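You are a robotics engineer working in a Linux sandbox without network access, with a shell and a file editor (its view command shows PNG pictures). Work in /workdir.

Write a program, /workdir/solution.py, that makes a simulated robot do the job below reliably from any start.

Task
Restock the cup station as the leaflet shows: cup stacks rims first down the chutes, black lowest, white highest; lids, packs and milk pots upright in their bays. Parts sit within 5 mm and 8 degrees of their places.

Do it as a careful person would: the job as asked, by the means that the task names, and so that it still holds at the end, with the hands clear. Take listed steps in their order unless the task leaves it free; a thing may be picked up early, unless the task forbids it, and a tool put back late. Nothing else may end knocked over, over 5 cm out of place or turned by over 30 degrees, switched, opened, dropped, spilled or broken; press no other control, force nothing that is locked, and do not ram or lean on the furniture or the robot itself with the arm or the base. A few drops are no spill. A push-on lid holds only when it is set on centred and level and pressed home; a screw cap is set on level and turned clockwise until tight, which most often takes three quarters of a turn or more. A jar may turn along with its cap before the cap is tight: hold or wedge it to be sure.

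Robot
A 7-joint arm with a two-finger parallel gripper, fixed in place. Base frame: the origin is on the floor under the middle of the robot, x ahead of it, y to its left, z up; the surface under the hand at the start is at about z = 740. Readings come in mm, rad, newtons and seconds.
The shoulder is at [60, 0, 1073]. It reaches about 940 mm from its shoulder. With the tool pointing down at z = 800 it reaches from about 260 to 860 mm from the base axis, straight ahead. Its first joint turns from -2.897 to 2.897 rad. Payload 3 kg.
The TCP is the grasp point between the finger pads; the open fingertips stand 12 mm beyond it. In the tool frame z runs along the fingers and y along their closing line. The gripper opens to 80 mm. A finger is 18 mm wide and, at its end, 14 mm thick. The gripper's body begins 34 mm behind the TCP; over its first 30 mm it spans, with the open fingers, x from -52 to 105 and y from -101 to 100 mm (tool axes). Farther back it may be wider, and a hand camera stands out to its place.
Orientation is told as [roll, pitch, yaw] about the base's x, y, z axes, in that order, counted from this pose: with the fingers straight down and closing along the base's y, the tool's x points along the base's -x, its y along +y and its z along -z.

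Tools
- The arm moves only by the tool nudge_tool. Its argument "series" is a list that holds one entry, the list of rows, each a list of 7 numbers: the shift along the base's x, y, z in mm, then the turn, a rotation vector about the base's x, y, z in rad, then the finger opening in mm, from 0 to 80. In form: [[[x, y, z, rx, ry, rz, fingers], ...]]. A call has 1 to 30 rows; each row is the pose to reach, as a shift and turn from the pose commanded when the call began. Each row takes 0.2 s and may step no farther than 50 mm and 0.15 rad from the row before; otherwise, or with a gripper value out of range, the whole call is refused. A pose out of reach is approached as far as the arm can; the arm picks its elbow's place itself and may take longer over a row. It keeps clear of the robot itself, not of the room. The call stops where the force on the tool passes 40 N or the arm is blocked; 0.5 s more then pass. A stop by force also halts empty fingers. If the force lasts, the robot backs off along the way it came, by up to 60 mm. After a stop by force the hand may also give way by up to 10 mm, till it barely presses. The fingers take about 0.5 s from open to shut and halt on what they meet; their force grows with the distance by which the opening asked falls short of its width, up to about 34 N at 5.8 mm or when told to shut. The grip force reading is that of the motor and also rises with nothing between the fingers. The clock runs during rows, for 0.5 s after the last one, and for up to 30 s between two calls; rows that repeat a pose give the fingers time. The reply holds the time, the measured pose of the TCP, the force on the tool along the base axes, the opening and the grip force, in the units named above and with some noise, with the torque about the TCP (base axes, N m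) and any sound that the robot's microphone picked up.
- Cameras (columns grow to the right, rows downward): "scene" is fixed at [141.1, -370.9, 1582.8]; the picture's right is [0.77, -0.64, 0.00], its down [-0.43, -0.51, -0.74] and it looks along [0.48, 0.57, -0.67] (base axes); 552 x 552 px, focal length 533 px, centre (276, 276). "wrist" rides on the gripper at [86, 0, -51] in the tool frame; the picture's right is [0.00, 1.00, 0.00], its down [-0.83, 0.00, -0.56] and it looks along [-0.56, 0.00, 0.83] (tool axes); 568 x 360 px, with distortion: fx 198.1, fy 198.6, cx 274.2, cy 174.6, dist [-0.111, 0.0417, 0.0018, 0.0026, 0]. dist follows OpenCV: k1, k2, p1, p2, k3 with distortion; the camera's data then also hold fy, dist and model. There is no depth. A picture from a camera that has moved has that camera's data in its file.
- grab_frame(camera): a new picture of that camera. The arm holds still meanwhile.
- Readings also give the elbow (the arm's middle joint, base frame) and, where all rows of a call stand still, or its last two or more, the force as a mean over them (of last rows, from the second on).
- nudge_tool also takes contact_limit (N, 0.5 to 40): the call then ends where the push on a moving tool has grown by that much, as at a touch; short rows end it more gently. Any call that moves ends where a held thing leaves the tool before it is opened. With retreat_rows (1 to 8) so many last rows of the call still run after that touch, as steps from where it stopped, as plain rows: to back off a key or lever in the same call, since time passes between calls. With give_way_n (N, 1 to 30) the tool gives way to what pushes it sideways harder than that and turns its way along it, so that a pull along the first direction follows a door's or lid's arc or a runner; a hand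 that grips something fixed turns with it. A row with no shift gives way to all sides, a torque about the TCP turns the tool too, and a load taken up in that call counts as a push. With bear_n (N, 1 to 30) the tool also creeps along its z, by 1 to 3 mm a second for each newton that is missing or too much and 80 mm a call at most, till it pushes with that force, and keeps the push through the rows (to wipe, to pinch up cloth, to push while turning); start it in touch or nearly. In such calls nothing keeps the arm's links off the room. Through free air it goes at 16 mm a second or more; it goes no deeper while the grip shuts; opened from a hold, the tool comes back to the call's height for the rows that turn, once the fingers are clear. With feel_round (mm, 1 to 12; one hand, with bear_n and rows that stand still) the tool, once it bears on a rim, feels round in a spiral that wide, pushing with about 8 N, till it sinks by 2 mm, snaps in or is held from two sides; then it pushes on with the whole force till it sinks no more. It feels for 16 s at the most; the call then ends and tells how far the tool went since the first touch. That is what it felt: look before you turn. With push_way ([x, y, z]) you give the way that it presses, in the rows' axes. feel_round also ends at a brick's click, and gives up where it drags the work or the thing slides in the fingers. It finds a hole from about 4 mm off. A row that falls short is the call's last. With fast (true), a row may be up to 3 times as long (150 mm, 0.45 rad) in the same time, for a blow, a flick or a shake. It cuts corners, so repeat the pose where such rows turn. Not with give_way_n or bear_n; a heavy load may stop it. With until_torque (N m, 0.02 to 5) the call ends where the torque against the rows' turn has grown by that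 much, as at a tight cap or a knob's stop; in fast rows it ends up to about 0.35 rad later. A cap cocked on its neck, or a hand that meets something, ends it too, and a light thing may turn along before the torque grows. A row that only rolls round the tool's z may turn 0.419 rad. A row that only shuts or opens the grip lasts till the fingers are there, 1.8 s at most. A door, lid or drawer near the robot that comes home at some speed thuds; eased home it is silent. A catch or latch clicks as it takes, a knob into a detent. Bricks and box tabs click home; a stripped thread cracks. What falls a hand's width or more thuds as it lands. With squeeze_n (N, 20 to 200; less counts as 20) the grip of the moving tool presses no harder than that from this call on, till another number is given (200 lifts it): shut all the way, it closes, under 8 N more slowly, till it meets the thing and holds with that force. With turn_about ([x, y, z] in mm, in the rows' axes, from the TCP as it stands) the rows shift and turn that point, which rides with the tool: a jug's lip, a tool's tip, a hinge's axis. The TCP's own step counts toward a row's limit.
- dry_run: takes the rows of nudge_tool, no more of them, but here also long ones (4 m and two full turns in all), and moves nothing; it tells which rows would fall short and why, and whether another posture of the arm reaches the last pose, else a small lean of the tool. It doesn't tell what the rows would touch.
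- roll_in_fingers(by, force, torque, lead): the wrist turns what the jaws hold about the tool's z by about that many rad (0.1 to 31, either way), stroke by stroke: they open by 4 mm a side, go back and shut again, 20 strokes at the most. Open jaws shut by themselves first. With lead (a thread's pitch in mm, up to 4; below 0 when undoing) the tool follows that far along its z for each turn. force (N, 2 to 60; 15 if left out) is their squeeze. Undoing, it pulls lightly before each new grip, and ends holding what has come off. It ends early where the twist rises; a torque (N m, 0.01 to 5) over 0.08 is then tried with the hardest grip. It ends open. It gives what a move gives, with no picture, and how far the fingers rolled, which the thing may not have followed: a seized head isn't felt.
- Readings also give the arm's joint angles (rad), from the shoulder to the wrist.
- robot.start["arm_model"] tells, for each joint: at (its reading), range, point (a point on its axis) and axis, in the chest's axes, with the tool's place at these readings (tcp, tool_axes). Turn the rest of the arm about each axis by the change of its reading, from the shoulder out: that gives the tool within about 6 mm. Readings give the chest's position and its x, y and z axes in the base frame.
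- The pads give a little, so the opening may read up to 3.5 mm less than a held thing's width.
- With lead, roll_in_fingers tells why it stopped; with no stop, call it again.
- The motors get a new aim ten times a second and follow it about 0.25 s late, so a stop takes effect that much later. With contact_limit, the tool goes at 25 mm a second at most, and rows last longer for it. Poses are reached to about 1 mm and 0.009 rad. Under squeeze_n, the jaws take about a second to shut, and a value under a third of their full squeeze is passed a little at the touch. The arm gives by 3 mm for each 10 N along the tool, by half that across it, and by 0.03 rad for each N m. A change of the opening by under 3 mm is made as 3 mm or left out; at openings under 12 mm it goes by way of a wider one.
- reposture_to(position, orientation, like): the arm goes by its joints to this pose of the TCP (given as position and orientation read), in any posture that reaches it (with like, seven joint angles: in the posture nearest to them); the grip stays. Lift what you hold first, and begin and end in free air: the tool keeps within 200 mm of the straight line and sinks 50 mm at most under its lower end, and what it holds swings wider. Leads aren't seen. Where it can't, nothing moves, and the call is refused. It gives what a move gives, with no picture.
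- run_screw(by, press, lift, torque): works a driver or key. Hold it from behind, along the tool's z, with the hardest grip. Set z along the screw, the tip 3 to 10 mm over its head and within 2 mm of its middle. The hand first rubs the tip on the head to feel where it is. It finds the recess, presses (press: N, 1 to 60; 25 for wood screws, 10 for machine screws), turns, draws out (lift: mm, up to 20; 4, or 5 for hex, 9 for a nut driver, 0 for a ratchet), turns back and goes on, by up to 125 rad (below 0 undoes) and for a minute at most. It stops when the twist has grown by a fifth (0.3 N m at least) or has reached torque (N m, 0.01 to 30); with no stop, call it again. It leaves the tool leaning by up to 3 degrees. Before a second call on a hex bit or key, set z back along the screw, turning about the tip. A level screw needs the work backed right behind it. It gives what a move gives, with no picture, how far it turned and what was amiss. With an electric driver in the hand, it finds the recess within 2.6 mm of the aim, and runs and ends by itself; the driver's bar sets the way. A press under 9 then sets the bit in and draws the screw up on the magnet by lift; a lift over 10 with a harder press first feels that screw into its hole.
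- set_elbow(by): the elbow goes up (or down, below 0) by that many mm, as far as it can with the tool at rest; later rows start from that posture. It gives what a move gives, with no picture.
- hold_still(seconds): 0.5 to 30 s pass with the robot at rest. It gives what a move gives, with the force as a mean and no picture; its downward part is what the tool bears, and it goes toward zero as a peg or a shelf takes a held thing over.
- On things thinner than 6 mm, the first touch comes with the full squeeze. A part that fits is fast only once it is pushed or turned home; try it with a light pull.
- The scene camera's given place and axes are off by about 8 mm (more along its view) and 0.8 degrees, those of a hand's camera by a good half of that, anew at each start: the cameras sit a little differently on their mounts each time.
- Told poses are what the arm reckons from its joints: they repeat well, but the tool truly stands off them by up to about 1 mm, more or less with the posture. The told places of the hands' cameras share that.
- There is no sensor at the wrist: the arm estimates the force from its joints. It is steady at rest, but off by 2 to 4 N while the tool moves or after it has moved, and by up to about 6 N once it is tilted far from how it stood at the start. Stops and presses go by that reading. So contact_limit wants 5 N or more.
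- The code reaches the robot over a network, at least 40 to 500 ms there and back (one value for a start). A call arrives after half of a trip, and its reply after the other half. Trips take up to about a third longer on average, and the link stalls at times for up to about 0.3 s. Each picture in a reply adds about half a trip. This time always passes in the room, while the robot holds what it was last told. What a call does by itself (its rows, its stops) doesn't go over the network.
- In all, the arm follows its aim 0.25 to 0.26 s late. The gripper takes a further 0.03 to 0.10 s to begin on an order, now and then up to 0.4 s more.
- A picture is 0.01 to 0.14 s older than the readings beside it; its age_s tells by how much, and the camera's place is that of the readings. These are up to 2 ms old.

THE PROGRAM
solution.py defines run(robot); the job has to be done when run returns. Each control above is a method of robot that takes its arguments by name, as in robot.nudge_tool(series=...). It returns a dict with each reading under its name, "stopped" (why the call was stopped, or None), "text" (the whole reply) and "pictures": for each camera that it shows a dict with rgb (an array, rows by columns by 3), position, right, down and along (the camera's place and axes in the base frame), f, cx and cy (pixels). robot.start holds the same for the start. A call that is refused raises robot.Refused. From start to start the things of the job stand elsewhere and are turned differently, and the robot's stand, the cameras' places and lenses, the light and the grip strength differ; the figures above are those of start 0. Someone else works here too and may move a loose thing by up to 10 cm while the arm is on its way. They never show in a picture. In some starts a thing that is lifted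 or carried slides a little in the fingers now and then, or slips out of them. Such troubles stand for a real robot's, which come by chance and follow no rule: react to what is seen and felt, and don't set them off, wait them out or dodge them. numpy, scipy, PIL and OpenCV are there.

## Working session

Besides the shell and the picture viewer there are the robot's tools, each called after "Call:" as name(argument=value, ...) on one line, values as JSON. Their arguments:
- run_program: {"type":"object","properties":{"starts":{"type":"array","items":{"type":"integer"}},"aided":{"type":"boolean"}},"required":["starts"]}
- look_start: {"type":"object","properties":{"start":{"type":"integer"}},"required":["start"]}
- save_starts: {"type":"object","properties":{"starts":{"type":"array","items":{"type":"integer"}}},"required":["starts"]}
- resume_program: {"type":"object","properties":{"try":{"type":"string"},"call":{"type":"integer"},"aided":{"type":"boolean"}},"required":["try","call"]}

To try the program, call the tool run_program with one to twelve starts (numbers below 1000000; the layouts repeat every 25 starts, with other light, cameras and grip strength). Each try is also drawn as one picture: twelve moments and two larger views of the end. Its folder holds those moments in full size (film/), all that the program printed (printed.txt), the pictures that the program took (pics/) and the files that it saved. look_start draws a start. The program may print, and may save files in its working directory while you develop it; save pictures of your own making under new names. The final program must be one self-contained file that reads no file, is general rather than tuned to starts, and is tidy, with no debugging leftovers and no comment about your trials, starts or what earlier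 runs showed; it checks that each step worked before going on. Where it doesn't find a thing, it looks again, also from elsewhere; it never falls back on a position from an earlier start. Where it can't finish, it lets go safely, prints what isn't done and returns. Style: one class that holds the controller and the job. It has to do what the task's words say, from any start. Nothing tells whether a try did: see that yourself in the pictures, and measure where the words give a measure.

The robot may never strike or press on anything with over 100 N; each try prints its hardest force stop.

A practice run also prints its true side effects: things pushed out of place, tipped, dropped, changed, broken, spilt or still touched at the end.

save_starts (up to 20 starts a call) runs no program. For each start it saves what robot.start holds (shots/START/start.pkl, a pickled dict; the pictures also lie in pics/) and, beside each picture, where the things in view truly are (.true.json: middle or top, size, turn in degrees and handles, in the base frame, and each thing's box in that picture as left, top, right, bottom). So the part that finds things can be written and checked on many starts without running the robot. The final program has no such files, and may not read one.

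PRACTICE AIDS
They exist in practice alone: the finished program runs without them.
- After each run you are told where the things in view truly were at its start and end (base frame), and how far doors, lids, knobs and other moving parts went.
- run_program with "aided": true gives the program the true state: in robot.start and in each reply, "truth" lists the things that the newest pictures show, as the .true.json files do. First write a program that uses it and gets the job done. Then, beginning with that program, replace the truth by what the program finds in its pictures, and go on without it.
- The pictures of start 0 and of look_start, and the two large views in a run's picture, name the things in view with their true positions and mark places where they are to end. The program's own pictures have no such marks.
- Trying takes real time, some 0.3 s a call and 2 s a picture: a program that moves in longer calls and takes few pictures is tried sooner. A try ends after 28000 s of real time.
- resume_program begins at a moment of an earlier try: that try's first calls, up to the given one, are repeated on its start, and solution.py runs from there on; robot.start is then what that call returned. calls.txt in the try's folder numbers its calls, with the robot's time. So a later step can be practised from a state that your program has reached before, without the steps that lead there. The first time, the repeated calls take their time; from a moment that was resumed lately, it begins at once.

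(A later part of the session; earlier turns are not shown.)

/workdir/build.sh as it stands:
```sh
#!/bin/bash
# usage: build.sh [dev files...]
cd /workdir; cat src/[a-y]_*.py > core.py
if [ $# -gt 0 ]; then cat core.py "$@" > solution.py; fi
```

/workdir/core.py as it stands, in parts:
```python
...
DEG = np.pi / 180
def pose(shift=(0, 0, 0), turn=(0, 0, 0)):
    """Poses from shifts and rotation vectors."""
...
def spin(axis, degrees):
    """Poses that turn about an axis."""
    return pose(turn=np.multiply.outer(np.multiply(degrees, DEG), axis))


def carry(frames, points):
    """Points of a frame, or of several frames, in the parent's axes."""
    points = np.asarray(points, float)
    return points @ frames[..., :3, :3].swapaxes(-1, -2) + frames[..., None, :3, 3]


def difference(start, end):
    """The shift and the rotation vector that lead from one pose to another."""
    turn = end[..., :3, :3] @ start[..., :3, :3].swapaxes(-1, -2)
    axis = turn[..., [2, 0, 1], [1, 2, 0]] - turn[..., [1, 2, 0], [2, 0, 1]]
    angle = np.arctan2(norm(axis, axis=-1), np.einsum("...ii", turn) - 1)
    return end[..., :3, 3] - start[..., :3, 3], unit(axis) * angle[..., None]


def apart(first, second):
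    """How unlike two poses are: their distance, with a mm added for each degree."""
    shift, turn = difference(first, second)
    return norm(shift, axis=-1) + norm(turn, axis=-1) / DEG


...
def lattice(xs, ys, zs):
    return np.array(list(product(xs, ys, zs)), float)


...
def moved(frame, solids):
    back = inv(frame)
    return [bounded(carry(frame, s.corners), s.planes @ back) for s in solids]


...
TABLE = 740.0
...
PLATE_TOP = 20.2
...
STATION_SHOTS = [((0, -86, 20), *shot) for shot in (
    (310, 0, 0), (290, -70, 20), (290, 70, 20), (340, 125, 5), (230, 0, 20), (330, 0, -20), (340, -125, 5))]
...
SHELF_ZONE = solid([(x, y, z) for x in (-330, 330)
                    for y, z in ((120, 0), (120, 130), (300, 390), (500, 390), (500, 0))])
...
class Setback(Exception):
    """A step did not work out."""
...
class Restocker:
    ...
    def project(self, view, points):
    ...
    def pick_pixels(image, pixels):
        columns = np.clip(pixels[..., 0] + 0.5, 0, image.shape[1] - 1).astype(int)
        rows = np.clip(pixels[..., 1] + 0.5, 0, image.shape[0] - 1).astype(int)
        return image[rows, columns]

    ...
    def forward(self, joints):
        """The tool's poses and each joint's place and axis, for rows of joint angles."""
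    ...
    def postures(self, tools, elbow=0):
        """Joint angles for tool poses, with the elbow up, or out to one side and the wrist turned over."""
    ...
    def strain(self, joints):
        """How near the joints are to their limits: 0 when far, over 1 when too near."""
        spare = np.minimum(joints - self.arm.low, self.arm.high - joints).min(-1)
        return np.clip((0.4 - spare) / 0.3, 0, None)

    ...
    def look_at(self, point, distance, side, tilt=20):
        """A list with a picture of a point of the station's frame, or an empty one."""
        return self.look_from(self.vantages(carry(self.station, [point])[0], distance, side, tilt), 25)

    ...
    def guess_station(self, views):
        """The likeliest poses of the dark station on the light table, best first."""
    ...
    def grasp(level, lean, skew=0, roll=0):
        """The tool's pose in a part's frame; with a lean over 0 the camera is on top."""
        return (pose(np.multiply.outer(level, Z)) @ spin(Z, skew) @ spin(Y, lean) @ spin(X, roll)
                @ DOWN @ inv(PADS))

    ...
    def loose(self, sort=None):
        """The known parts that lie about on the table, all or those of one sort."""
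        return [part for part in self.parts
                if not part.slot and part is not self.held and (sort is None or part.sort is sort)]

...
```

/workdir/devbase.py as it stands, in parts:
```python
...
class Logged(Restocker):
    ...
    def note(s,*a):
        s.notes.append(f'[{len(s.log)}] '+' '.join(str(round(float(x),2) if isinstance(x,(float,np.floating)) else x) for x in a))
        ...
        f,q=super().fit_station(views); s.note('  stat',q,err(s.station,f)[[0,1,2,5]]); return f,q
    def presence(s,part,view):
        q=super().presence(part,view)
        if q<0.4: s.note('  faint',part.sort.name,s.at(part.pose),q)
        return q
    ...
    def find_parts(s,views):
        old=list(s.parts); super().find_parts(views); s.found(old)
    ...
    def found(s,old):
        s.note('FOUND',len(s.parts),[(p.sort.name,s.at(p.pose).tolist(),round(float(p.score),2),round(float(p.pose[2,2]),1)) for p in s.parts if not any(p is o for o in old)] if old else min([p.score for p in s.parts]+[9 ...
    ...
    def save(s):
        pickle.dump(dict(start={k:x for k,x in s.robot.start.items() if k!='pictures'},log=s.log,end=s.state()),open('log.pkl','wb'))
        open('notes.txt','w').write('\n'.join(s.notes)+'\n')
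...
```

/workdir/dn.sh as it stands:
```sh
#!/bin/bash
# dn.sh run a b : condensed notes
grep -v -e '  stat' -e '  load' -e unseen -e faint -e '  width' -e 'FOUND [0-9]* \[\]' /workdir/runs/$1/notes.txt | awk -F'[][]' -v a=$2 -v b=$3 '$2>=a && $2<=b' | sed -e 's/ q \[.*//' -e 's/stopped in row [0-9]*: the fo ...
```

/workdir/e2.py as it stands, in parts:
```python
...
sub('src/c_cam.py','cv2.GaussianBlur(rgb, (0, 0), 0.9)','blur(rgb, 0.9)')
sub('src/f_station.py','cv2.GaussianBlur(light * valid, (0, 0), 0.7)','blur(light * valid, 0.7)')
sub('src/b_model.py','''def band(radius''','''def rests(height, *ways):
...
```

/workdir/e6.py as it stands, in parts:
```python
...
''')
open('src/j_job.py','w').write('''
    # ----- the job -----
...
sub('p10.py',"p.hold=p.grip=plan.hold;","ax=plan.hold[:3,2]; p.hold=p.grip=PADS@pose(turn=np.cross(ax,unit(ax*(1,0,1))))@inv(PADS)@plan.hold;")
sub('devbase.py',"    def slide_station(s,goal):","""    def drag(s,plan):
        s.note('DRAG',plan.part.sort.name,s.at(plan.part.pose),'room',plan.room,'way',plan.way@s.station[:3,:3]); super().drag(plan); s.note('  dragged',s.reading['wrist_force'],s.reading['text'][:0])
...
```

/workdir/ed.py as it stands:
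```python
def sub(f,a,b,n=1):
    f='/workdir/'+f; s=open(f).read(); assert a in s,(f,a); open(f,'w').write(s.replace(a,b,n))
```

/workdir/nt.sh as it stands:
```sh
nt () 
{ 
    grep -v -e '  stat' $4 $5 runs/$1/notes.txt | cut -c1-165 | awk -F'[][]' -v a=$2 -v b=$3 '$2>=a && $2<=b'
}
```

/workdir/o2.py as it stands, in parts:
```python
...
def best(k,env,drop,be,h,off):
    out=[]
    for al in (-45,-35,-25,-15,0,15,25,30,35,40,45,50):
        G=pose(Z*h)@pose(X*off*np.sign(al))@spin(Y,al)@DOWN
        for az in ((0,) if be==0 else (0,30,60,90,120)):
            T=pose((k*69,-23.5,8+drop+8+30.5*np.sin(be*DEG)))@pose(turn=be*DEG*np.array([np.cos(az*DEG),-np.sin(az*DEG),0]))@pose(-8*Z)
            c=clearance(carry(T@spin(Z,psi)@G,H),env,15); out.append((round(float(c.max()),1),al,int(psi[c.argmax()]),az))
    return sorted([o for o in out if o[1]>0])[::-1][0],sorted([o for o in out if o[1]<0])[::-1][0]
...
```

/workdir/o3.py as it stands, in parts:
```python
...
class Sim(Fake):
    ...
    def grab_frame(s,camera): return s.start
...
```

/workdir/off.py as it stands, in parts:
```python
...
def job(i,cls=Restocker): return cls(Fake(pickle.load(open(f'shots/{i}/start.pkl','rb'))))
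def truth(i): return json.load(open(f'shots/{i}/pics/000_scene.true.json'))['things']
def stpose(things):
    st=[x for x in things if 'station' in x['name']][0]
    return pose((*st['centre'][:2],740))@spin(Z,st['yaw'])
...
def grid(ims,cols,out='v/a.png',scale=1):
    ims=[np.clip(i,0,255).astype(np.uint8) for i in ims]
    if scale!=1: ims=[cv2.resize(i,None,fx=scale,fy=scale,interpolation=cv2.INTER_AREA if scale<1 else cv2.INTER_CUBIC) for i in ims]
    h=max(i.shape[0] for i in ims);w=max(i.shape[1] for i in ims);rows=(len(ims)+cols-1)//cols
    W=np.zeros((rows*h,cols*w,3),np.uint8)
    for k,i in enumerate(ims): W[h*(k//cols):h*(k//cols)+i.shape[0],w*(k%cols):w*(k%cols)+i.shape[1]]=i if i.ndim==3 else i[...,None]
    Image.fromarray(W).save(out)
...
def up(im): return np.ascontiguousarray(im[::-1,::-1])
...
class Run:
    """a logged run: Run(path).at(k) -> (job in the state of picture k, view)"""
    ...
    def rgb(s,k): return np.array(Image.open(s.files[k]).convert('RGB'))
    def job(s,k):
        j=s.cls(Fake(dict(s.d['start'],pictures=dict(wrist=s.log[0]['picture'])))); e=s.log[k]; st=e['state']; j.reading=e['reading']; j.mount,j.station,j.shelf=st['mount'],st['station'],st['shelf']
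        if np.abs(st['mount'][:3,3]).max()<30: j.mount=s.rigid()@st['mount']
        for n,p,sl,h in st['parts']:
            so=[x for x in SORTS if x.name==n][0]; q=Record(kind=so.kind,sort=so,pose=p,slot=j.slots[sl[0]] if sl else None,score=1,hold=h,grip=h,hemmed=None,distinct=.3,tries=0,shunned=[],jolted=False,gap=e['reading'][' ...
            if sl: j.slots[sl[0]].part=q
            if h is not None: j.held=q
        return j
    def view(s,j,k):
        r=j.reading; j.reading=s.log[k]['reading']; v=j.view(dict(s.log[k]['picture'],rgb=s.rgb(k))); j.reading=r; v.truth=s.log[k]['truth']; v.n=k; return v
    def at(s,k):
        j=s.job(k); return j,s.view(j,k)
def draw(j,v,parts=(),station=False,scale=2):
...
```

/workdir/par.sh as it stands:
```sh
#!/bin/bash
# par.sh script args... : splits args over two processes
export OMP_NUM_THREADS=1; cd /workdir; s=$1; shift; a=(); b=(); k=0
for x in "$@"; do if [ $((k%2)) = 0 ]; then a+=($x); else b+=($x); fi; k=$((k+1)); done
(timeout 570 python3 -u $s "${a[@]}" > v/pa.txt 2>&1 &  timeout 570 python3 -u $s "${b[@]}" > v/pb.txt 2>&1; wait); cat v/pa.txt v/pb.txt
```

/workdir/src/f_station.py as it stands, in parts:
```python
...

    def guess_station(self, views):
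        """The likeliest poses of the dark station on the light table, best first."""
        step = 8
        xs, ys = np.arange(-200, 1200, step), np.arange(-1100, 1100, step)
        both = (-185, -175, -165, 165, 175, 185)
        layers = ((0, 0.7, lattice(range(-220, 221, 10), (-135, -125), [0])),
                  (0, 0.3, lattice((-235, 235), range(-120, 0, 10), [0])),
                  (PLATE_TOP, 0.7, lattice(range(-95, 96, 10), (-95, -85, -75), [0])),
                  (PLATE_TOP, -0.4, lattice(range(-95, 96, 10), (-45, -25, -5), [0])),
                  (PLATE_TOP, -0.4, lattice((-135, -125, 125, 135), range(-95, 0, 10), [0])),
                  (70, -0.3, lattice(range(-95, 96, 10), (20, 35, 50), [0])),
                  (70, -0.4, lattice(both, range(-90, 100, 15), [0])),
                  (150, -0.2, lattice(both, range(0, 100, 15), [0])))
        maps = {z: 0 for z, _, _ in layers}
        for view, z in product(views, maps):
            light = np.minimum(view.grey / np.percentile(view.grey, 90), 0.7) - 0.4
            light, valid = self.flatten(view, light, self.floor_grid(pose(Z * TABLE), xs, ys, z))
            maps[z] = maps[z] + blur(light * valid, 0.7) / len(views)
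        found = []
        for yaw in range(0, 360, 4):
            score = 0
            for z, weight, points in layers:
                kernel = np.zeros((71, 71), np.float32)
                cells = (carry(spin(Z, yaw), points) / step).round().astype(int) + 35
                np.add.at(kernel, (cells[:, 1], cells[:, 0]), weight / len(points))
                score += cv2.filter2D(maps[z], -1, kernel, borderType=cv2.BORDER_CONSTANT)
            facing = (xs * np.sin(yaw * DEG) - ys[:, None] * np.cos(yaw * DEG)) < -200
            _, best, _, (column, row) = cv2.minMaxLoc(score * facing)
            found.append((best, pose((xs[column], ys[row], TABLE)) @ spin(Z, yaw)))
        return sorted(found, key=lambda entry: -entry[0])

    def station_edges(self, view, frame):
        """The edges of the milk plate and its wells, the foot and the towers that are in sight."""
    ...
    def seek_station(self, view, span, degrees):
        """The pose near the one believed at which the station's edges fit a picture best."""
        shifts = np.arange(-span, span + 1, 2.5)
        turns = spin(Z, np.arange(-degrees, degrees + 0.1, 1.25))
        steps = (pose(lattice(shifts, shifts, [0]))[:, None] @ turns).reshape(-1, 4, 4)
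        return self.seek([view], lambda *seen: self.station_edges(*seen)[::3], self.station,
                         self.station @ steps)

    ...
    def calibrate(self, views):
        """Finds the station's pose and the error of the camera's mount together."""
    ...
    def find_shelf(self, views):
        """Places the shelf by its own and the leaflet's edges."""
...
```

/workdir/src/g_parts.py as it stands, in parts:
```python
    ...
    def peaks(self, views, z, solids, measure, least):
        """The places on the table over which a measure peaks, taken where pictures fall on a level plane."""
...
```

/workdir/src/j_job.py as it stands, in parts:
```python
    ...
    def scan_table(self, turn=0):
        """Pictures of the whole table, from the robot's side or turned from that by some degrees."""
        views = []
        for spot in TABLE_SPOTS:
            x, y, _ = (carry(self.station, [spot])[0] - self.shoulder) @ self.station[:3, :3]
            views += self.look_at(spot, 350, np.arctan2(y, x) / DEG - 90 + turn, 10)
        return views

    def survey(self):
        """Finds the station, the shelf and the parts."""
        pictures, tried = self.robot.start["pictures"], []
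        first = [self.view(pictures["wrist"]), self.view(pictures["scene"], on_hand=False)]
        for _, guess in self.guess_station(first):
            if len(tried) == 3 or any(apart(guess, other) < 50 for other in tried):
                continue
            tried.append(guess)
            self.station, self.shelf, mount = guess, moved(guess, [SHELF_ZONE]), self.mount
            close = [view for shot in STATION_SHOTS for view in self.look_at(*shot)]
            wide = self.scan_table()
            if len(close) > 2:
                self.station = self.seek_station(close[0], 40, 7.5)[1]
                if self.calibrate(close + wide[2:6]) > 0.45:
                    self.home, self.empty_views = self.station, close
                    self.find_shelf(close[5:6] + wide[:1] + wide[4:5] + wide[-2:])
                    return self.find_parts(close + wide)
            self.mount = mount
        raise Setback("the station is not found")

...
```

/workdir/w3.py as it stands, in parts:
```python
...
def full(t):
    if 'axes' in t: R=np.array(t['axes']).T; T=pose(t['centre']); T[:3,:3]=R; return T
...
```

```bash
cd /workdir; cat > x3.py <<'E'
from off import *
for i in map(int,sys.argv[1:]):
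    j=job(i); P=j.robot.start['pictures']; vs=[j.view(P['wrist']),j.view(P['scene'],on_hand=False)]; T=stpose(truth(i))
    G=j.guess_station(vs); tried=[]
    for s,g in G:
        if all(apart(g,o)>50 for _,o in tried): tried.append((s,g))
    print(i,' '.join('%.2f:%.0f'%(s,apart(g,T)) for s,g in tried[:5]),'| best near truth',[(k,round(s,2)) for k,(s,g) in enumerate(G) if apart(g,T)<30][:1])
E
./par.sh x3.py $(ls shots | sort -n); python - <<'E'
from off import *
ims=[]
for i in (108,8,33):
    j=job(i); P=j.robot.start['pictures']; ims+=[np.array(P['wrist']['rgb'])[::-1,::-1],cv2.resize(np.array(P['scene']['rgb']),(360,360))]
grid(ims,2,scale=0.9)
E
```

```text
0 0.68:14 0.54:319 0.46:295 0.43:274 0.41:784 | best near truth [(0, 0.68)]
2 0.67:8 0.55:270 0.51:48 0.41:777 0.41:767 | best near truth [(0, 0.67)]
4 0.74:11 0.49:209 0.47:281 0.42:302 0.42:793 | best near truth [(0, 0.74)]
6 0.79:11 0.50:281 0.49:335 0.48:55 0.45:47 | best near truth [(0, 0.79)]
8 0.68:26 0.45:50 0.39:783 0.38:814 0.37:54 | best near truth [(0, 0.68)]
10 0.71:23 0.53:51 0.45:354 0.43:70 0.37:781 | best near truth [(0, 0.71)]
12 0.79:11 0.55:55 0.47:307 0.46:144 0.37:285 | best near truth [(0, 0.79)]
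14 0.78:16 0.59:225 0.53:712 0.51:90 0.50:288 | best near truth [(0, 0.78)]
16 0.70:17 0.59:67 0.42:114 0.40:278 0.40:265 | best near truth [(0, 0.7)]
18 0.76:17 0.62:279 0.58:67 0.55:286 0.52:352 | best near truth [(0, 0.76)]
20 0.72:21 0.53:325 0.50:64 0.50:186 0.50:292 | best near truth [(0, 0.72)]
22 0.73:22 0.57:37 0.44:339 0.40:296 0.39:793 | best near truth [(0, 0.73)]
24 0.68:14 0.59:346 0.43:327 0.42:743 0.41:270 | best near truth [(0, 0.68)]
26 0.75:10 0.60:780 0.57:46 0.55:807 0.54:797 | best near truth [(0, 0.75)]
28 0.79:16 0.57:45 0.53:67 0.44:283 0.42:803 | best near truth [(0, 0.79)]
30 0.73:17 0.55:65 0.48:318 0.42:299 0.40:820 | best near truth [(0, 0.73)]
33 0.60:12 0.47:58 0.42:43 0.41:783 0.40:781 | best near truth [(0, 0.6)]
77 0.77:7 0.53:310 0.49:277 0.49:57 0.48:186 | best near truth [(0, 0.77)]
81 0.74:2 0.54:55 0.49:57 0.47:301 0.46:372 | best near truth [(0, 0.74)]
86 0.66:16 0.51:299 0.46:89 0.40:197 0.35:268 | best near truth [(0, 0.66)]
130 0.70:26 0.57:777 0.49:67 0.48:222 0.48:72 | best near truth [(0, 0.7)]
133 0.67:30 0.51:281 0.49:174 0.49:143 0.42:64 | best near truth [(0, 0.67)]
156 0.68:37 0.48:291 0.40:92 0.38:435 0.37:800 | best near truth []
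161 0.71:9 0.51:283 0.44:67 0.42:125 0.35:746 | best near truth [(0, 0.71)]
183 0.63:19 0.47:85 0.41:329 0.40:306 0.37:83 | best near truth [(0, 0.63)]
1 0.76:26 0.56:65 0.51:53 0.47:310 0.47:149 | best near truth [(0, 0.76)]
3 0.67:20 0.61:60 0.60:195 0.47:268 0.45:291 | best near truth [(0, 0.67)]
5 0.74:17 0.50:306 0.46:84 0.44:798 0.42:789 | best near truth [(0, 0.74)]
7 0.78:10 0.46:283 0.43:736 0.42:265 0.37:562 | best near truth [(0, 0.78)]
9 0.77:26 0.55:273 0.54:64 0.45:366 0.43:302 | best near truth [(0, 0.77)]
11 0.66:25 0.48:54 0.42:147 0.30:266 0.30:817 | best near truth [(0, 0.66)]
13 0.80:20 0.55:74 0.50:121 0.44:297 0.42:200 | best near truth [(0, 0.8)]
15 0.76:32 0.66:29 0.54:790 0.46:85 0.45:796 | best near truth [(1, 0.74)]
17 0.74:25 0.55:60 0.46:269 0.38:144 0.33:303 | best near truth [(0, 0.74)]
19 0.73:28 0.65:309 0.58:230 0.56:312 0.50:67 | best near truth [(0, 0.73)]
21 0.78:20 0.57:268 0.56:305 0.55:65 0.52:66 | best near truth [(0, 0.78)]
23 0.67:23 0.51:60 0.48:273 0.40:105 0.38:451 | best near truth [(0, 0.67)]
25 0.73:18 0.63:61 0.55:260 0.52:370 0.51:273 | best near truth [(0, 0.73)]
27 0.78:13 0.51:52 0.49:309 0.48:272 0.42:221 | best near truth [(0, 0.78)]
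29 0.70:14 0.50:50 0.50:285 0.50:288 0.42:52 | best near truth [(0, 0.7)]
31 0.68:22 0.47:64 0.44:256 0.43:72 0.43:790 | best near truth [(0, 0.68)]
36 0.80:11 0.59:57 0.48:776 0.47:776 0.46:779 | best near truth [(0, 0.8)]
80 0.51:15 0.47:267 0.43:70 0.41:794 0.40:148 | best near truth [(0, 0.51)]
83 0.68:25 0.51:77 0.47:319 0.41:309 0.32:263 | best near truth [(0, 0.68)]
108 0.52:260 0.42:185 0.40:143 0.37:267 0.35:761 | best near truth []
131 0.71:14 0.48:201 0.45:208 0.43:276 0.43:354 | best near truth [(0, 0.71)]
136 0.62:37 0.55:32 0.43:223 0.42:90 0.42:56 | best near truth []
158 0.73:12 0.57:79 0.50:327 0.45:315 0.40:151 | best near truth [(0, 0.73)]
181 0.69:12 0.51:222 0.50:200 0.45:278 0.33:346 | best near truth [(0, 0.69)]
```

View /workdir/v/a.png

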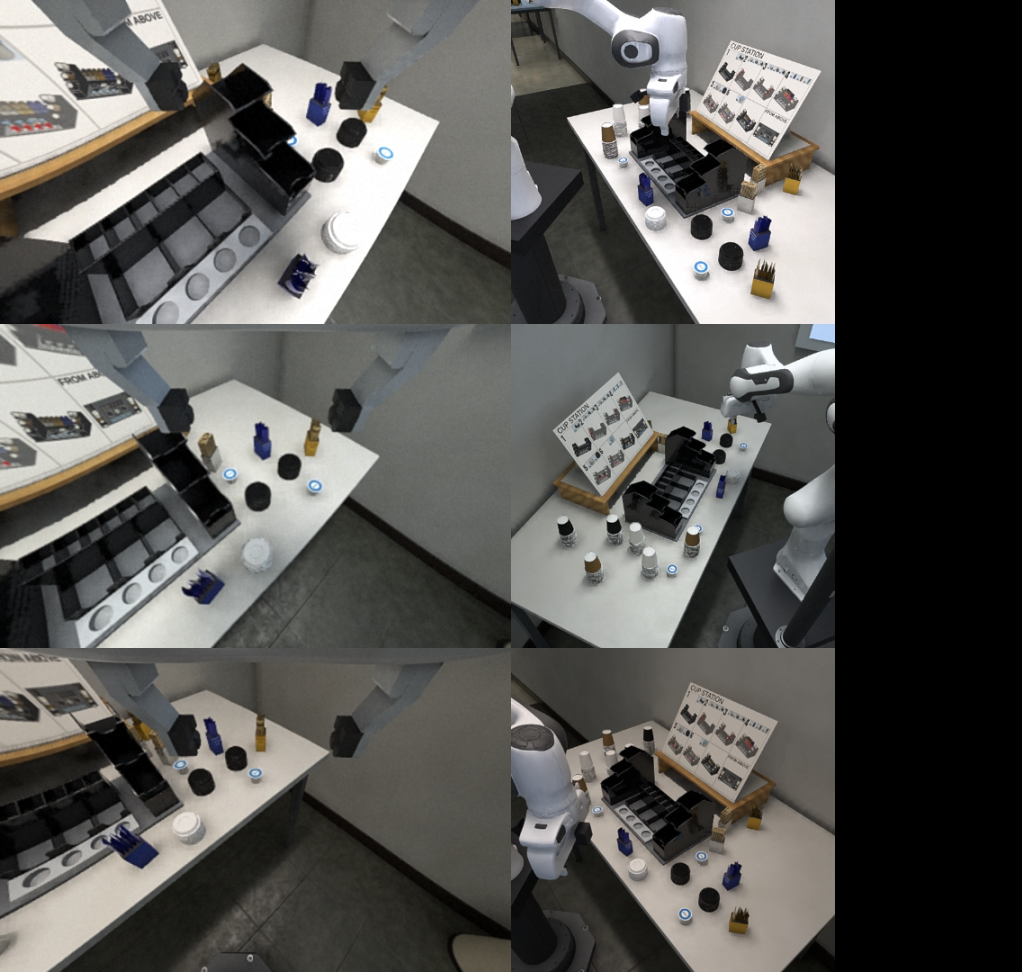

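```bash
cd /workdir; cat > x4.py <<'E'
from off import *
both = (-185, -175, -165, 165, 175, 185)
layers = ((0, 0.7, lattice(range(-220, 221, 10), (-135, -125), [0])),
          (0, 0.3, lattice((-235, 235), range(-120, 0, 10), [0])),
          (PLATE_TOP, 0.7, lattice(range(-95, 96, 10), (-95, -85, -75), [0])),
          (PLATE_TOP, -0.4, lattice(range(-95, 96, 10), (-45, -25, -5), [0])),
          (PLATE_TOP, -0.4, lattice((-135, -125, 125, 135), range(-95, 0, 10), [0])),
          (70, -0.3, lattice(range(-95, 96, 10), (20, 35, 50), [0])),
          (70, -0.4, lattice(both, range(-90, 100, 15), [0])),
          (150, -0.2, lattice(both, range(0, 100, 15), [0])))
for i in map(int,sys.argv[1:]):
    j=job(i); P=j.robot.start['pictures']; vs=[j.view(P['wrist']),j.view(P['scene'],on_hand=False)]; T=stpose(truth(i))
    for v in vs:
        row=[]
        for z,w,p in layers:
            px=j.project(v,carry(T,p+z*Z)); ok=j.pick_pixels(v.free,px)>0
            row.append((j.pick_pixels(v.grey,px)[ok].mean()/np.percentile(v.grey,90) if ok.any() else -1))
        print(i,np.array(row),np.percentile(v.grey,90))
    print(T[:2,3],np.arctan2(T[1,0],T[0,0])/DEG, (T[0,3]*T[1,0]-T[1,3]*T[0,0]))
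E
python x4.py 108 8 33 80 3 19
```

```text
108 [0.68 0.23 0.6  0.42 0.25 0.28 0.12 0.06] 238.0
108 [0.62 0.51 0.5  0.25 0.14 0.11 0.14 0.42] 235.66667
[512. 300.] -45.00000000000001 -574.1707063234766
8 [0.92 0.9  0.85 0.45 0.37 0.23 0.06 0.07] 209.0
8 [0.9  0.63 0.73 0.3  0.2  0.11 0.12 0.14] 184.33333
[512. 300.] -45.00000000000001 -574.1707063234766
33 [0.89 0.83 0.73 0.26 0.41 0.14 0.05 0.13] 175.66667
33 [0.91 0.41 0.72 0.3  0.17 0.1  0.13 0.16] 160.0
[512. 300.] -45.00000000000001 -574.1707063234766
80 [0.91 0.62 0.78 0.33 0.09 0.1  0.09 0.05] 175.33333
80 [0.96 0.96 0.77 0.76 0.76 0.92 0.4  0.23] 184.0
[ 574. -208.] -138.0 -538.6550917492827
3 [0.8  0.32 0.59 0.43 0.31 0.21 0.09 0.11] 157.66667
3 [0.77 0.61 0.5  0.2  0.21 0.08 0.1  0.09] 171.0
[538. 243.] -88.0 -546.1528426349813
19 [0.93 0.44 0.84 0.3  0.29 0.13 0.09 0.22] 136.0
19 [0.9  0.47 0.73 0.2  0.16 0.07 0.12 0.08] 163.0
[459. 451.] -42.0 -642.2892646090207
```

```bash
cd /workdir; python - <<'E'
from off import *
ims=[]
for i in (108,8):
    j=job(i); P=j.robot.start['pictures']; vs=[j.view(P['wrist']),j.view(P['scene'],on_hand=False)]; j.station=stpose(truth(i))
    print(i,j.robot.start['position'],{k:v for k,v in P['wrist'].items() if k!='rgb'},[t for t in truth(i) if 'station' in t['name']])
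    a=draw(j,vs[0],station=True,scale=1); b=draw(j,vs[1],station=True,scale=1)
    ims+=[a,b[100:460]]
grid(ims,2)
E
```

```text
108 [518.4, 163.8, 1007.6] {'position': array([ 431.4,  164.1, 1057.5]), 'right': array([-0.,  1.,  0.]), 'down': array([0.83, 0.  , 0.56]), 'along': array([ 0.56,  0.  , -0.83]), 'f': 198.1, 'cx': 274.2, 'cy': 174.6, 'fy': 198.6, 'dist': array([-0.11,  0.04,  0.  ,  0.  ,  0.  ]), 'model': 'radial', 'age_s': 0.089} [{'name': 'cup station', 'centre': [512.0, 300.0, 837.0], 'size': [420.0, 222.0, 194.0], 'yaw': -45.0, 'tilt': 0, 'foot_top_z': [740.0, 934.0], 'box': [201, 186, 403, 373]}]
8 [507.0, 22.7, 1060.1] {'position': array([ 420. ,   22.5, 1110.3]), 'right': array([-0.,  1., -0.]), 'down': array([0.83, 0.  , 0.56]), 'along': array([ 0.56, -0.  , -0.83]), 'f': 198.1, 'cx': 274.2, 'cy': 174.6, 'fy': 198.6, 'dist': array([-0.11,  0.04,  0.  ,  0.  ,  0.  ]), 'model': 'radial', 'age_s': 0.074} [{'name': 'cup station', 'centre': [512.0, 300.0, 837.0], 'size': [420.0, 222.0, 194.0], 'yaw': -45.0, 'tilt': 0, 'foot_top_z': [740.0, 934.0], 'box': [189, 174, 351, 372]}]
```

View /workdir/v/a.png

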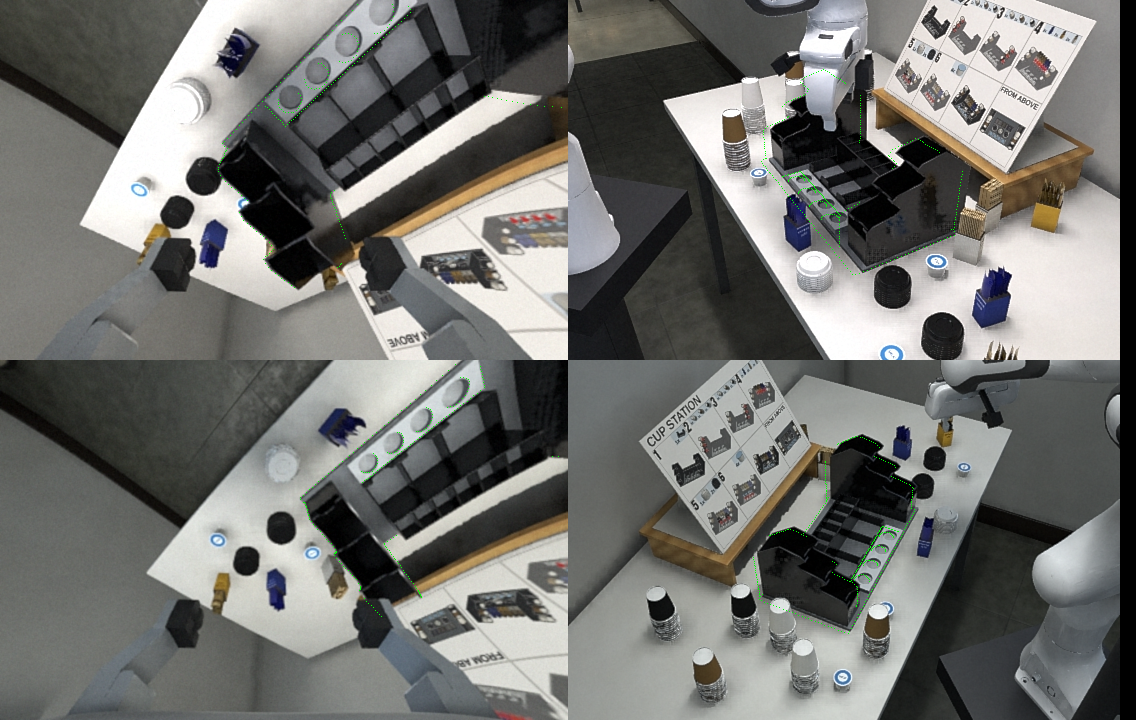

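```bash
cd /workdir; python - <<'E'
from ed import sub
sub('src/f_station.py','''        found = []
        for yaw in range(0, 360, 4):
''','''        peaks = []
        for yaw in range(0, 360, 4):
''')
sub('src/f_station.py','''            facing = (xs * np.sin(yaw * DEG) - ys[:, None] * np.cos(yaw * DEG)) < -200
            _, best, _, (column, row) = cv2.minMaxLoc(score * facing)
            found.append((best, pose((xs[column], ys[row], TABLE)) @ spin(Z, yaw)))
        return sorted(found, key=lambda entry: -entry[0])
''','''            score *= (xs * np.sin(yaw * DEG) - ys[:, None] * np.cos(yaw * DEG)) < -200
            for row, column in np.argwhere((score == cv2.dilate(score, np.ones((11, 11)))) & (score > 0.15)):
                peaks.append((score[row, column], pose((xs[column], ys[row], TABLE)) @ spin(Z, yaw)))
        guesses = []
        for score, frame in sorted(peaks, key=lambda peak: -peak[0]):
            if len(guesses) < 16 and all(apart(frame, other) > 45 for _, other in guesses):
                guesses.append((score, frame))
        return guesses
''')
E
./build.sh; cat > x3.py <<'E'
from off import *
for i in map(int,sys.argv[1:]):
    j=job(i); P=j.robot.start['pictures']; vs=[j.view(P['wrist']),j.view(P['scene'],on_hand=False)]; T=stpose(truth(i)); t=time.time()
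    G=j.guess_station(vs); R=[]
    for s,g in G:
        j.station=g; e=[j.seek_station(v,30,5) for v in vs]; n=[len(j.station_edges(v,g)) for v in vs]
        R.append((apart(g,T),s,e[0][0],e[1][0],*n,apart(e[0][1],T),apart(e[1][1],T)))
    R=np.array(R); np.save(f'v/g{i}.npy',R); k=R[:,0].argmin(); bad=R[R[:,0]>70]
    print(i,k,R[k],'others max',bad[:,1:4].max(0),round(time.time()-t))
E
./par.sh x3.py 108 80 33 136 156 15 3 19 26 133 183 11
```

```text
108 2 [ 18.31   0.47   0.47   0.53 286.   341.     7.23  18.43] others max [0.52 0.17 0.17] 10
33 0 [ 12.31   0.6    0.81   0.87 265.   352.     9.24  14.25] others max [0.46 0.2  0.23] 8
156 0 [ 37.44   0.68   0.76   0.83 254.   355.    16.15  29.04] others max [0.48 0.21 0.29] 10
3 0 [ 19.72   0.67   0.75   0.67 351.   343.     7.68  19.85] others max [0.6  0.17 0.23] 11
26 0 [  9.6    0.75   0.73   0.78 394.   365.     6.21  16.47] others max [0.6  0.27 0.21] 10
183 0 [ 18.89   0.63   0.82   0.69 285.   363.     7.93  22.92] others max [0.47 0.28 0.2 ] 10
80 0 [ 15.42   0.51   0.74   0.3  328.   381.     6.84   6.6 ] others max [0.47 0.29 0.18] 10
136 1 [ 32.4    0.55   0.19   0.3  285.   365.    27.43  39.05] others max [0.48 0.24 0.28] 9
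15 1 [ 25.03   0.7    0.63   0.58 316.   359.     3.52  21.57] others max [0.54 0.31 0.22] 10
19 0 [ 28.42   0.73   0.72   0.74 293.   365.     6.51   8.72] others max [0.65 0.41 0.23] 10
133 0 [ 29.84   0.67   0.81   0.68 327.   351.     3.05  19.38] others max [0.53 0.24 0.23] 9
11 0 [ 25.24   0.66   0.75   0.8  243.   339.     9.15   2.19] others max [0.5  0.2  0.25] 10
```

```bash
cd /workdir; python - <<'E'
from ed import sub
sub('src/f_station.py','''    def guess_station(self, views):
        """The likeliest poses of the dark station on the light table, best first."""''','''    def dark_shapes(self, views):
        """Poses at which the pictures are dark and light like the station on the table, with their scores."""''')
sub('src/f_station.py','''        guesses = []
        for score, frame in sorted(peaks, key=lambda peak: -peak[0]):
            if len(guesses) < 16 and all(apart(frame, other) > 45 for _, other in guesses):
                guesses.append((score, frame))
        return guesses
''','''        shapes = []
        for score, frame in sorted(peaks, key=lambda peak: -peak[0]):
            if len(shapes) < 12 and all(apart(frame, other) > 45 for _, other in shapes):
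                shapes.append((score, frame))
        return shapes

    def guess_station(self, views):
        """Takes the station to stand at the dark shape whose edges fit it best."""
        guesses = []
        for score, self.station in self.dark_shapes(views):
            fits, frames = zip(*(self.seek_station(view, 35, 10) for view in views))
            guesses.append((score + 2 * np.mean(fits), frames[np.argmax(fits)]))
        if not guesses:
            raise Setback("nothing looks like the station")
        self.station = max(guesses, key=lambda guess: guess[0])[1]
''')
sub('src/j_job.py','''        pictures, tried = self.robot.start["pictures"], []
        first = [self.view(pictures["wrist"]), self.view(pictures["scene"], on_hand=False)]
        for _, guess in self.guess_station(first):
            if len(tried) == 3 or any(apart(guess, other) < 50 for other in tried):
                continue
            tried.append(guess)
            self.station, self.shelf, mount = guess, moved(guess, [SHELF_ZONE]), self.mount
            close = [view for shot in STATION_SHOTS for view in self.look_at(*shot)]
            wide = self.scan_table()
            if len(close) > 2:
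                self.station = self.seek_station(close[0], 40, 7.5)[1]
                if self.calibrate(close + wide[2:6]) > 0.45:
                    self.home, self.empty_views = self.station, close
                    self.find_shelf(close[5:6] + wide[:1] + wide[4:5] + wide[-2:])
                    return self.find_parts(close + wide)
            self.mount = mount
''','''        pictures, mount = self.robot.start["pictures"], self.mount
        views = [self.view(pictures["wrist"])]
        for least in (0.45, 0.4, 0.35):
            self.guess_station(views + [self.view(pictures["scene"], on_hand=False)])
            self.shelf = moved(self.station, [SHELF_ZONE])
            close = [view for shot in STATION_SHOTS for view in self.look_at(*shot)]
            wide = self.scan_table()
            if len(close) > 2:
                self.station = self.seek_station(close[0], 40, 7.5)[1]
                if self.calibrate(close + wide[2:6]) > least:
                    self.home, self.empty_views = self.station, close
                    self.find_shelf(close[5:6] + wide[:1] + wide[4:5] + wide[-2:])
                    return self.find_parts(close + wide)
            self.mount, views = mount, close[:1] + wide[1:7]
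            pictures = self.robot.grab_frame(camera="scene")["pictures"]
''')
sub('devbase.py','''    def presence(s,part,view):''','''    def calibrate(s,views):
        q=super().calibrate(views); s.note('CALIBRATE',q); return q
    def presence(s,part,view):''')
E
./build.sh; cat > x3.py <<'E'
from off import *
out=[]
for i in map(int,sys.argv[1:]):
    j=job(i); P=j.robot.start['pictures']; vs=[j.view(P['wrist']),j.view(P['scene'],on_hand=False)]; T=stpose(truth(i)); t=time.time()
    j.guess_station(vs); print(f'{i}:{apart(j.station,T):.0f}({time.time()-t:.0f}s)',end=' ')
print()
E
./par.sh x3.py $(ls shots | sort -n)
```

```text
0:12(19s) 2:10(19s) 4:20(19s) 6:12(17s) 8:11(18s) 10:16(19s) 12:26(18s) 14:3(19s) 16:15(19s) 18:9(19s) 20:3(19s) 22:23(18s) 24:11(18s) 26:16(17s) 28:9(18s) 30:14(18s) 33:14(16s) 77:9(19s) 81:18(18s) 86:5(19s) 130:8(18s) 133:3(18s) 156:29(18s) 161:13(17s) 183:8(18s) 
1:9(20s) 3:8(20s) 5:4(18s) 7:20(19s) 9:7(19s) 11:2(16s) 13:18(17s) 15:21(19s) 17:2(19s) 19:9(20s) 21:28(18s) 23:24(20s) 25:14(16s) 27:28(18s) 29:4(17s) 31:9(17s) 36:1(17s) 80:7(17s) 83:2(19s) 108:17(18s) 131:16(17s) 136:1(18s) 158:10(18s) 181:2(18s) 
```

```bash
cd /workdir; ./dn.sh 021_start102 105 180 | grep -v 'posture off'; echo; . nt.sh; grep -v 'posture off' runs/021_start101/notes.txt | awk -F'[][]' '$2>=119 && $2<=172' | cut -c1-150 | head -70
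```

```text
[108] TAKE black lid [ 190. -180. 0.] room 12.0 level 35.0 slr [ 0. 30. 0.]
[109] ! the white lid is not seen where it was
[112] FOUND 19 [('white lid', [343, -178, 0], 0.52, 1.0)]
[112] TAKE black lid [ 190. -180. 0.] room 12.0 level 35.0 slr [ 0. 30. 0.]
[116] PUT [13] room 7.83
[116] REFUSED [-2.5 0.2 1. 2.8 -2.2 -0.4 -2.6] [-0.9 -0.1 0.3 2.8 -2.4 0.1 -0.6]
[122] TAKE white lid [ 343. -178. 0.] room 12.0 level 35.0 slr [ 0. -20. 0.]
[126] PUT [14] room 6.4
[126] REFUSED [-0.6 -0.4 0. 2.8 0.3 1.1 -2.6] [ 0. 0.1 -0.4 2.7 -0.1 -0. 0.2]
[130] TAKE milk pot [-504. 26. 0.] room 12.0 level 23.0 slr [ 0. -15. 0.]
[132] ! the milk pot is not in the fingers
[135] FOUND 19 [('milk pot', [-569, 65, 0], 0.98, 1.0)]
[135] TAKE milk pot [-125. -209. 0.] room 12.0 level 23.0 slr [ 0. -15. 0.]
[139] PUT [15] room 7.5
[143] TAKE milk pot [ 57. -177. 0.] room 12.0 level 23.0 slr [ 0. 35. 0.]
[147] PUT [16] room 10.23
[150] TAKE milk pot [ 32. -255. 0.] room 12.0 level 23.0 slr [ 0. 25. 0.]
[154] PUT [17] room 4.84
[157] ! there is no way to bring a milk pot to its place
[160] FOUND 19 [('milk pot', [-569, 66, 0], 1, 1.0)]
[160] ! there is no way to bring a milk pot to its place
[163] FOUND 19 [('milk pot', [-569, 65, 0], 1, 1.0)]
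[163] ! there is no way to bring a milk pot to its place
[169] FOUND 19 [('milk pot', [-570, 65, 0], 0.98, 1.0)]
[169] ! there is no way to bring a milk pot to its place
[172] FOUND 19 [('milk pot', [-569, 66, 0], 0.98, 1.0)]
[172] ! there is no way to bring a milk pot to its place
[175] FOUND 19 [('milk pot', [-569, 65, 0], 0.99, 1.0)]
[175] ! there is no way to bring a milk pot to its place
[178] ! not done: milk pot

[119]   load 0.28 [-1.6 -1.1  0.4  0.  -0.2  0. ] 59.7
[119]   stat 0.8 [-1.2 -0.6  1.7  0.2]
[120]   unseen black lid stack [-70. -23.   8.] 0.19 0.95
[121]   unseen black lid stack [-70. -23.   8.] 0.44 1.0
[122] TAKE black lid stack [ 327. -227.    0.] room 12.0 level 35.0 skew/lean/roll [  0. -30.   0.] q [ 2.1  1.4 -1.4  2.9  1.2  1.3  1.4]
[124]   width 59.7
[126]   load 0.56 [-2.  -0.8  2.1  0.   0.6  0. ] 59.7
[126] PUT [13] room 7.83 q [ 2.   0.8 -1.2  2.6  0.   0.1  1.3]
[126]   REFUSED [ 2.1  1.4 -1.3  2.9  1.3  1.2  1.4] [ 2.3  1.4 -1.8  2.8  0.9  1.3  1.2]
[126] SETBACK the arm refuses a move: it found no way there; nothing moved
[126] PUT [13] room 7.83 q [ 2.   0.8 -1.2  2.6  0.   0.1  1.3]
[127]   load 0.35 [-1.9 -1.   2.2 -0.   1.1 -0. ] 59.7
[127]   stat 0.19 [ 0.1  0.2 -0.3  0.2]
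[127] SETBACK the station is not quite where it was
[130]   stat 0.82 [ 0.2 -0.1  0.5  0. ]
[130] PUT [13] room 6.84 q [ 2.   0.8 -1.2  2.6  0.1  0.1  1.2]
[131]   load 0.39 [-1.9 -0.9  2.2  0.   0.4  0. ] 59.7
[131]   stat 0.13 [ 1.5  0.9 -1.  -0.3]
[131] SETBACK the station is not quite where it was
[134]   stat 0.82 [-0.3 -0.1  0.7  0.1]
[134] PUT [13] room 7.36 q [ 2.   0.9 -1.2  2.6  0.1  0.2  1.4]
[135]   load 0.34 [-1.9 -0.8  2.3  0.   0.2 -0. ] 59.7
[135]   stat 0.28 [ 0.   0.2 -0.1  0.3]
[136]   load 0.31 [-1.8 -0.9  2.3  0.   0.5  0. ] 59.7
[136]   stat 0.24 [ 0.1  0.1 -0.3  0.3]
[136] SETBACK the station is not quite where it was
[139]   stat 0.81 [-0.1  0.1  0.5  0.1]
[139] PUT [13] room 7.83 q [ 2.   0.8 -1.2  2.6  0.   0.1  1.3]
[140]   load 0.3 [-1.8 -0.9  2.4  0.   0.1  0. ] 59.7
[140]   stat 0.2 [ 0.  -0.1 -0.1  0.4]
[140] SETBACK the station is not quite where it was
[143]   stat 0.81 [-0.1 -0.   0.6  0. ]
[143] PUT [13] room 7.83 q [ 2.   0.8 -1.2  2.6  0.   0.1  1.3]
[144]   load 0.35 [-2.  -0.9  3.2 -0.   1.   0. ] 59.7
[144]   stat 0.19 [ 0.1 -0.2  0.   0.3]
[144] SETBACK the station is not quite where it was
[147]   stat 0.81 [ 0.2 -0.1  0.7 -0.1]
[147] PUT [13] room 6.95 q [ 2.   0.8 -1.2  2.6  0.1  0.1  1.3]
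[148]   load 0.35 [-1.9 -1.1  3.4 -0.   1.   0. ] 59.7
[148]   stat 0.22 [-0.1  0.4 -0.2  0.2]
[148] SETBACK the station is not quite where it was
[151]   stat 0.81 [-0.1  0.1  0.8  0. ]
[151] PUT [13] room 6.84 q [ 2.   0.8 -1.2  2.6  0.1  0.1  1.2]
[152]   load 0.35 [-1.9 -1.   3.5 -0.   1.   0. ] 59.7
[152]   stat 0.19 [0.3 0.4 0.1 0.2]
[152] SETBACK the station is not quite where it was
[155]   stat 0.81 [ 0.1  0.   0.7 -0. ]
[155] PUT [13] room 6.84 q [ 2.   0.8 -1.2  2.6  0.1  0.1  1.2]
[156]   load 0.41 [-1.8 -0.9  3.6 -0.   0.8  0. ] 59.7
[156]   stat 0.19 [ 0.2  0.6 -0.3  0.3]
[156] SETBACK the station is not quite where it was
[159]   stat 0.82 [-0.1 -0.1  0.8  0.1]
[159] PUT [13] room 7.83 q [ 2.   0.9 -1.3  2.6  0.   0.1  1.3]
[160]   load 0.35 [-1.7 -1.   4.   0.   1.3  0. ] 59.7
[160]   stat 0.16 [0.3 0.2 0.1 0. ]
[160] SETBACK the station is not quite where it was
[163]   stat 0.81 [ 0.2 -0.2  0.9 -0.1]
[163] PUT [13] room 6.95 q [ 2.   0.8 -1.3  2.6  0.1  0.1  1.3]
[164]   load 0.34 [-1.6 -1.1  4.2  0.   1.7  0. ] 59.7
[164]   stat 0.82 [ 2.2 -1.8 -2.6  0.2]
[165]   load 0.34 [-1.6 -1.   4.2 -0.   1.7  0. ] 59.7
[165]   stat 0.29 [ 3.1  2.  -1.8 -0.4]
[165]   STOP stopped in row 2: the force on the tool changed by as much as was aske [1.3, -0.5, 1.3] [ 62. -33. 112.]
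[165] SETBACK the black lid stack met something on its way down
[165] PUT [13] room 4.93 q [ 1.7  0.4 -1.3  2.6 -0.6  0.1  1.6]
[166]   load 0.28 [-1.7 -0.9  4.1  0.   0.7  0. ] 59.7
[166]   stat 0.33 [ 1.5  2.3 -1.9 -0.4]
[167]   load 0.27 [-1.7 -1.1  4.2 -0.   0.6  0. ] 59.7
[167]   stat 0.29 [ 0.8  1.9 -0.7 -0.6]
[167]   STOP stopped in row 3: the force on the tool changed by as much as was aske [0.5, -1.1, 0.0] [ 64. -28. 117.]
```

```bash
cd /workdir; grep -e 'posture' -e width -e faint runs/021_start102/notes.txt | awk -F'[][]' '$2>=130 && $2<=135'; python - <<'E'
from off import *
r=Run('021_start102'); j,v=r.at(160)
p=j.loose()[0] if j.loose() else None
if p is None:
    j,v=r.at(156); p=j.loose()[0]
print(p.pose[:3,3],j.shoulder,norm(p.pose[:3,3]+23*Z-j.shoulder),norm((p.pose[:3,3]-j.shoulder)[:2]))
for lean in (25,35,45,55,65,75):
    tools=p.pose@j.grasp(np.full(36,23.),np.full(36,lean),np.arange(0,360,10))
    for sg in (1,-1):
        tools=p.pose@j.grasp(np.full(36,23.),np.full(36,sg*lean),np.arange(0,360,10))
        q,ok=j.postures(tools); e=norm(difference(j.forward(q)[0],tools)[0],axis=1); k=e.argmin()
        print(sg*lean,ok.sum(),e[k].round(1),q[k],j.strain(q[k]))
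print(j.arm.low,j.arm.high)
ims=[up(r.rgb(k)) for k in (130,131,132,133)]
grid(ims,2)
E
```

```text
[132]   width 0.0
[961.63 163.02 740.  ] [  59.7    -0.01 1073.1 ] 967.580310755163 916.5422236651501
25 0 49.4 [ 0.18  1.67 -0.01  0.16  0.01  0.84 -3.14] 1.1333333333333335
-25 0 49.5 [ 0.18  1.67 -0.01  0.16  0.01  0.84  0.01] 1.1333333333333335
35 0 58.8 [ 0.18  1.67 -0.01  0.16  0.    0.68 -3.13] 1.1333333333333335
-35 0 58.8 [ 0.18  1.67 -0.01  0.16  0.    0.68  0.01] 1.1333333333333335
45 0 17.5 [ 0.18  1.57 -0.01  0.56  0.    0.22 -3.13] 0.8087161804070464
-45 0 17.3 [ 0.18  1.58 -0.01  0.54 -0.    0.23  0.01] 0.8419882971025943
55 0 16.5 [ 0.35  1.66 -0.64  0.51 -0.19  0.2  -2.12] 1.1191918820992357
-55 0 16.5 [ 0.35  1.67 -0.64  0.5  -0.18  0.21  1.02] 1.1333333333333333
65 0 33.0 [ 0.37  1.61 -0.52  0.5  -0.88  0.56 -1.39] 0.9298335247638772
-65 0 32.2 [-0.01  1.61  0.5   0.5   0.9   0.55 -1.75] 0.9344254390529213
75 0 32.3 [0.07 1.59 0.13 0.51 1.63 0.71 1.07] 0.8683778305293954
-75 0 32.6 [-0.18  1.61  0.96  0.8  -2.8   0.67  2.02] 1.1333333333333333
[-2.86 -1.73 -2.86  0.1  -2.86 -0.58 -3.65] [2.86 1.73 2.86 3.04 2.86 3.12 2.08]
```

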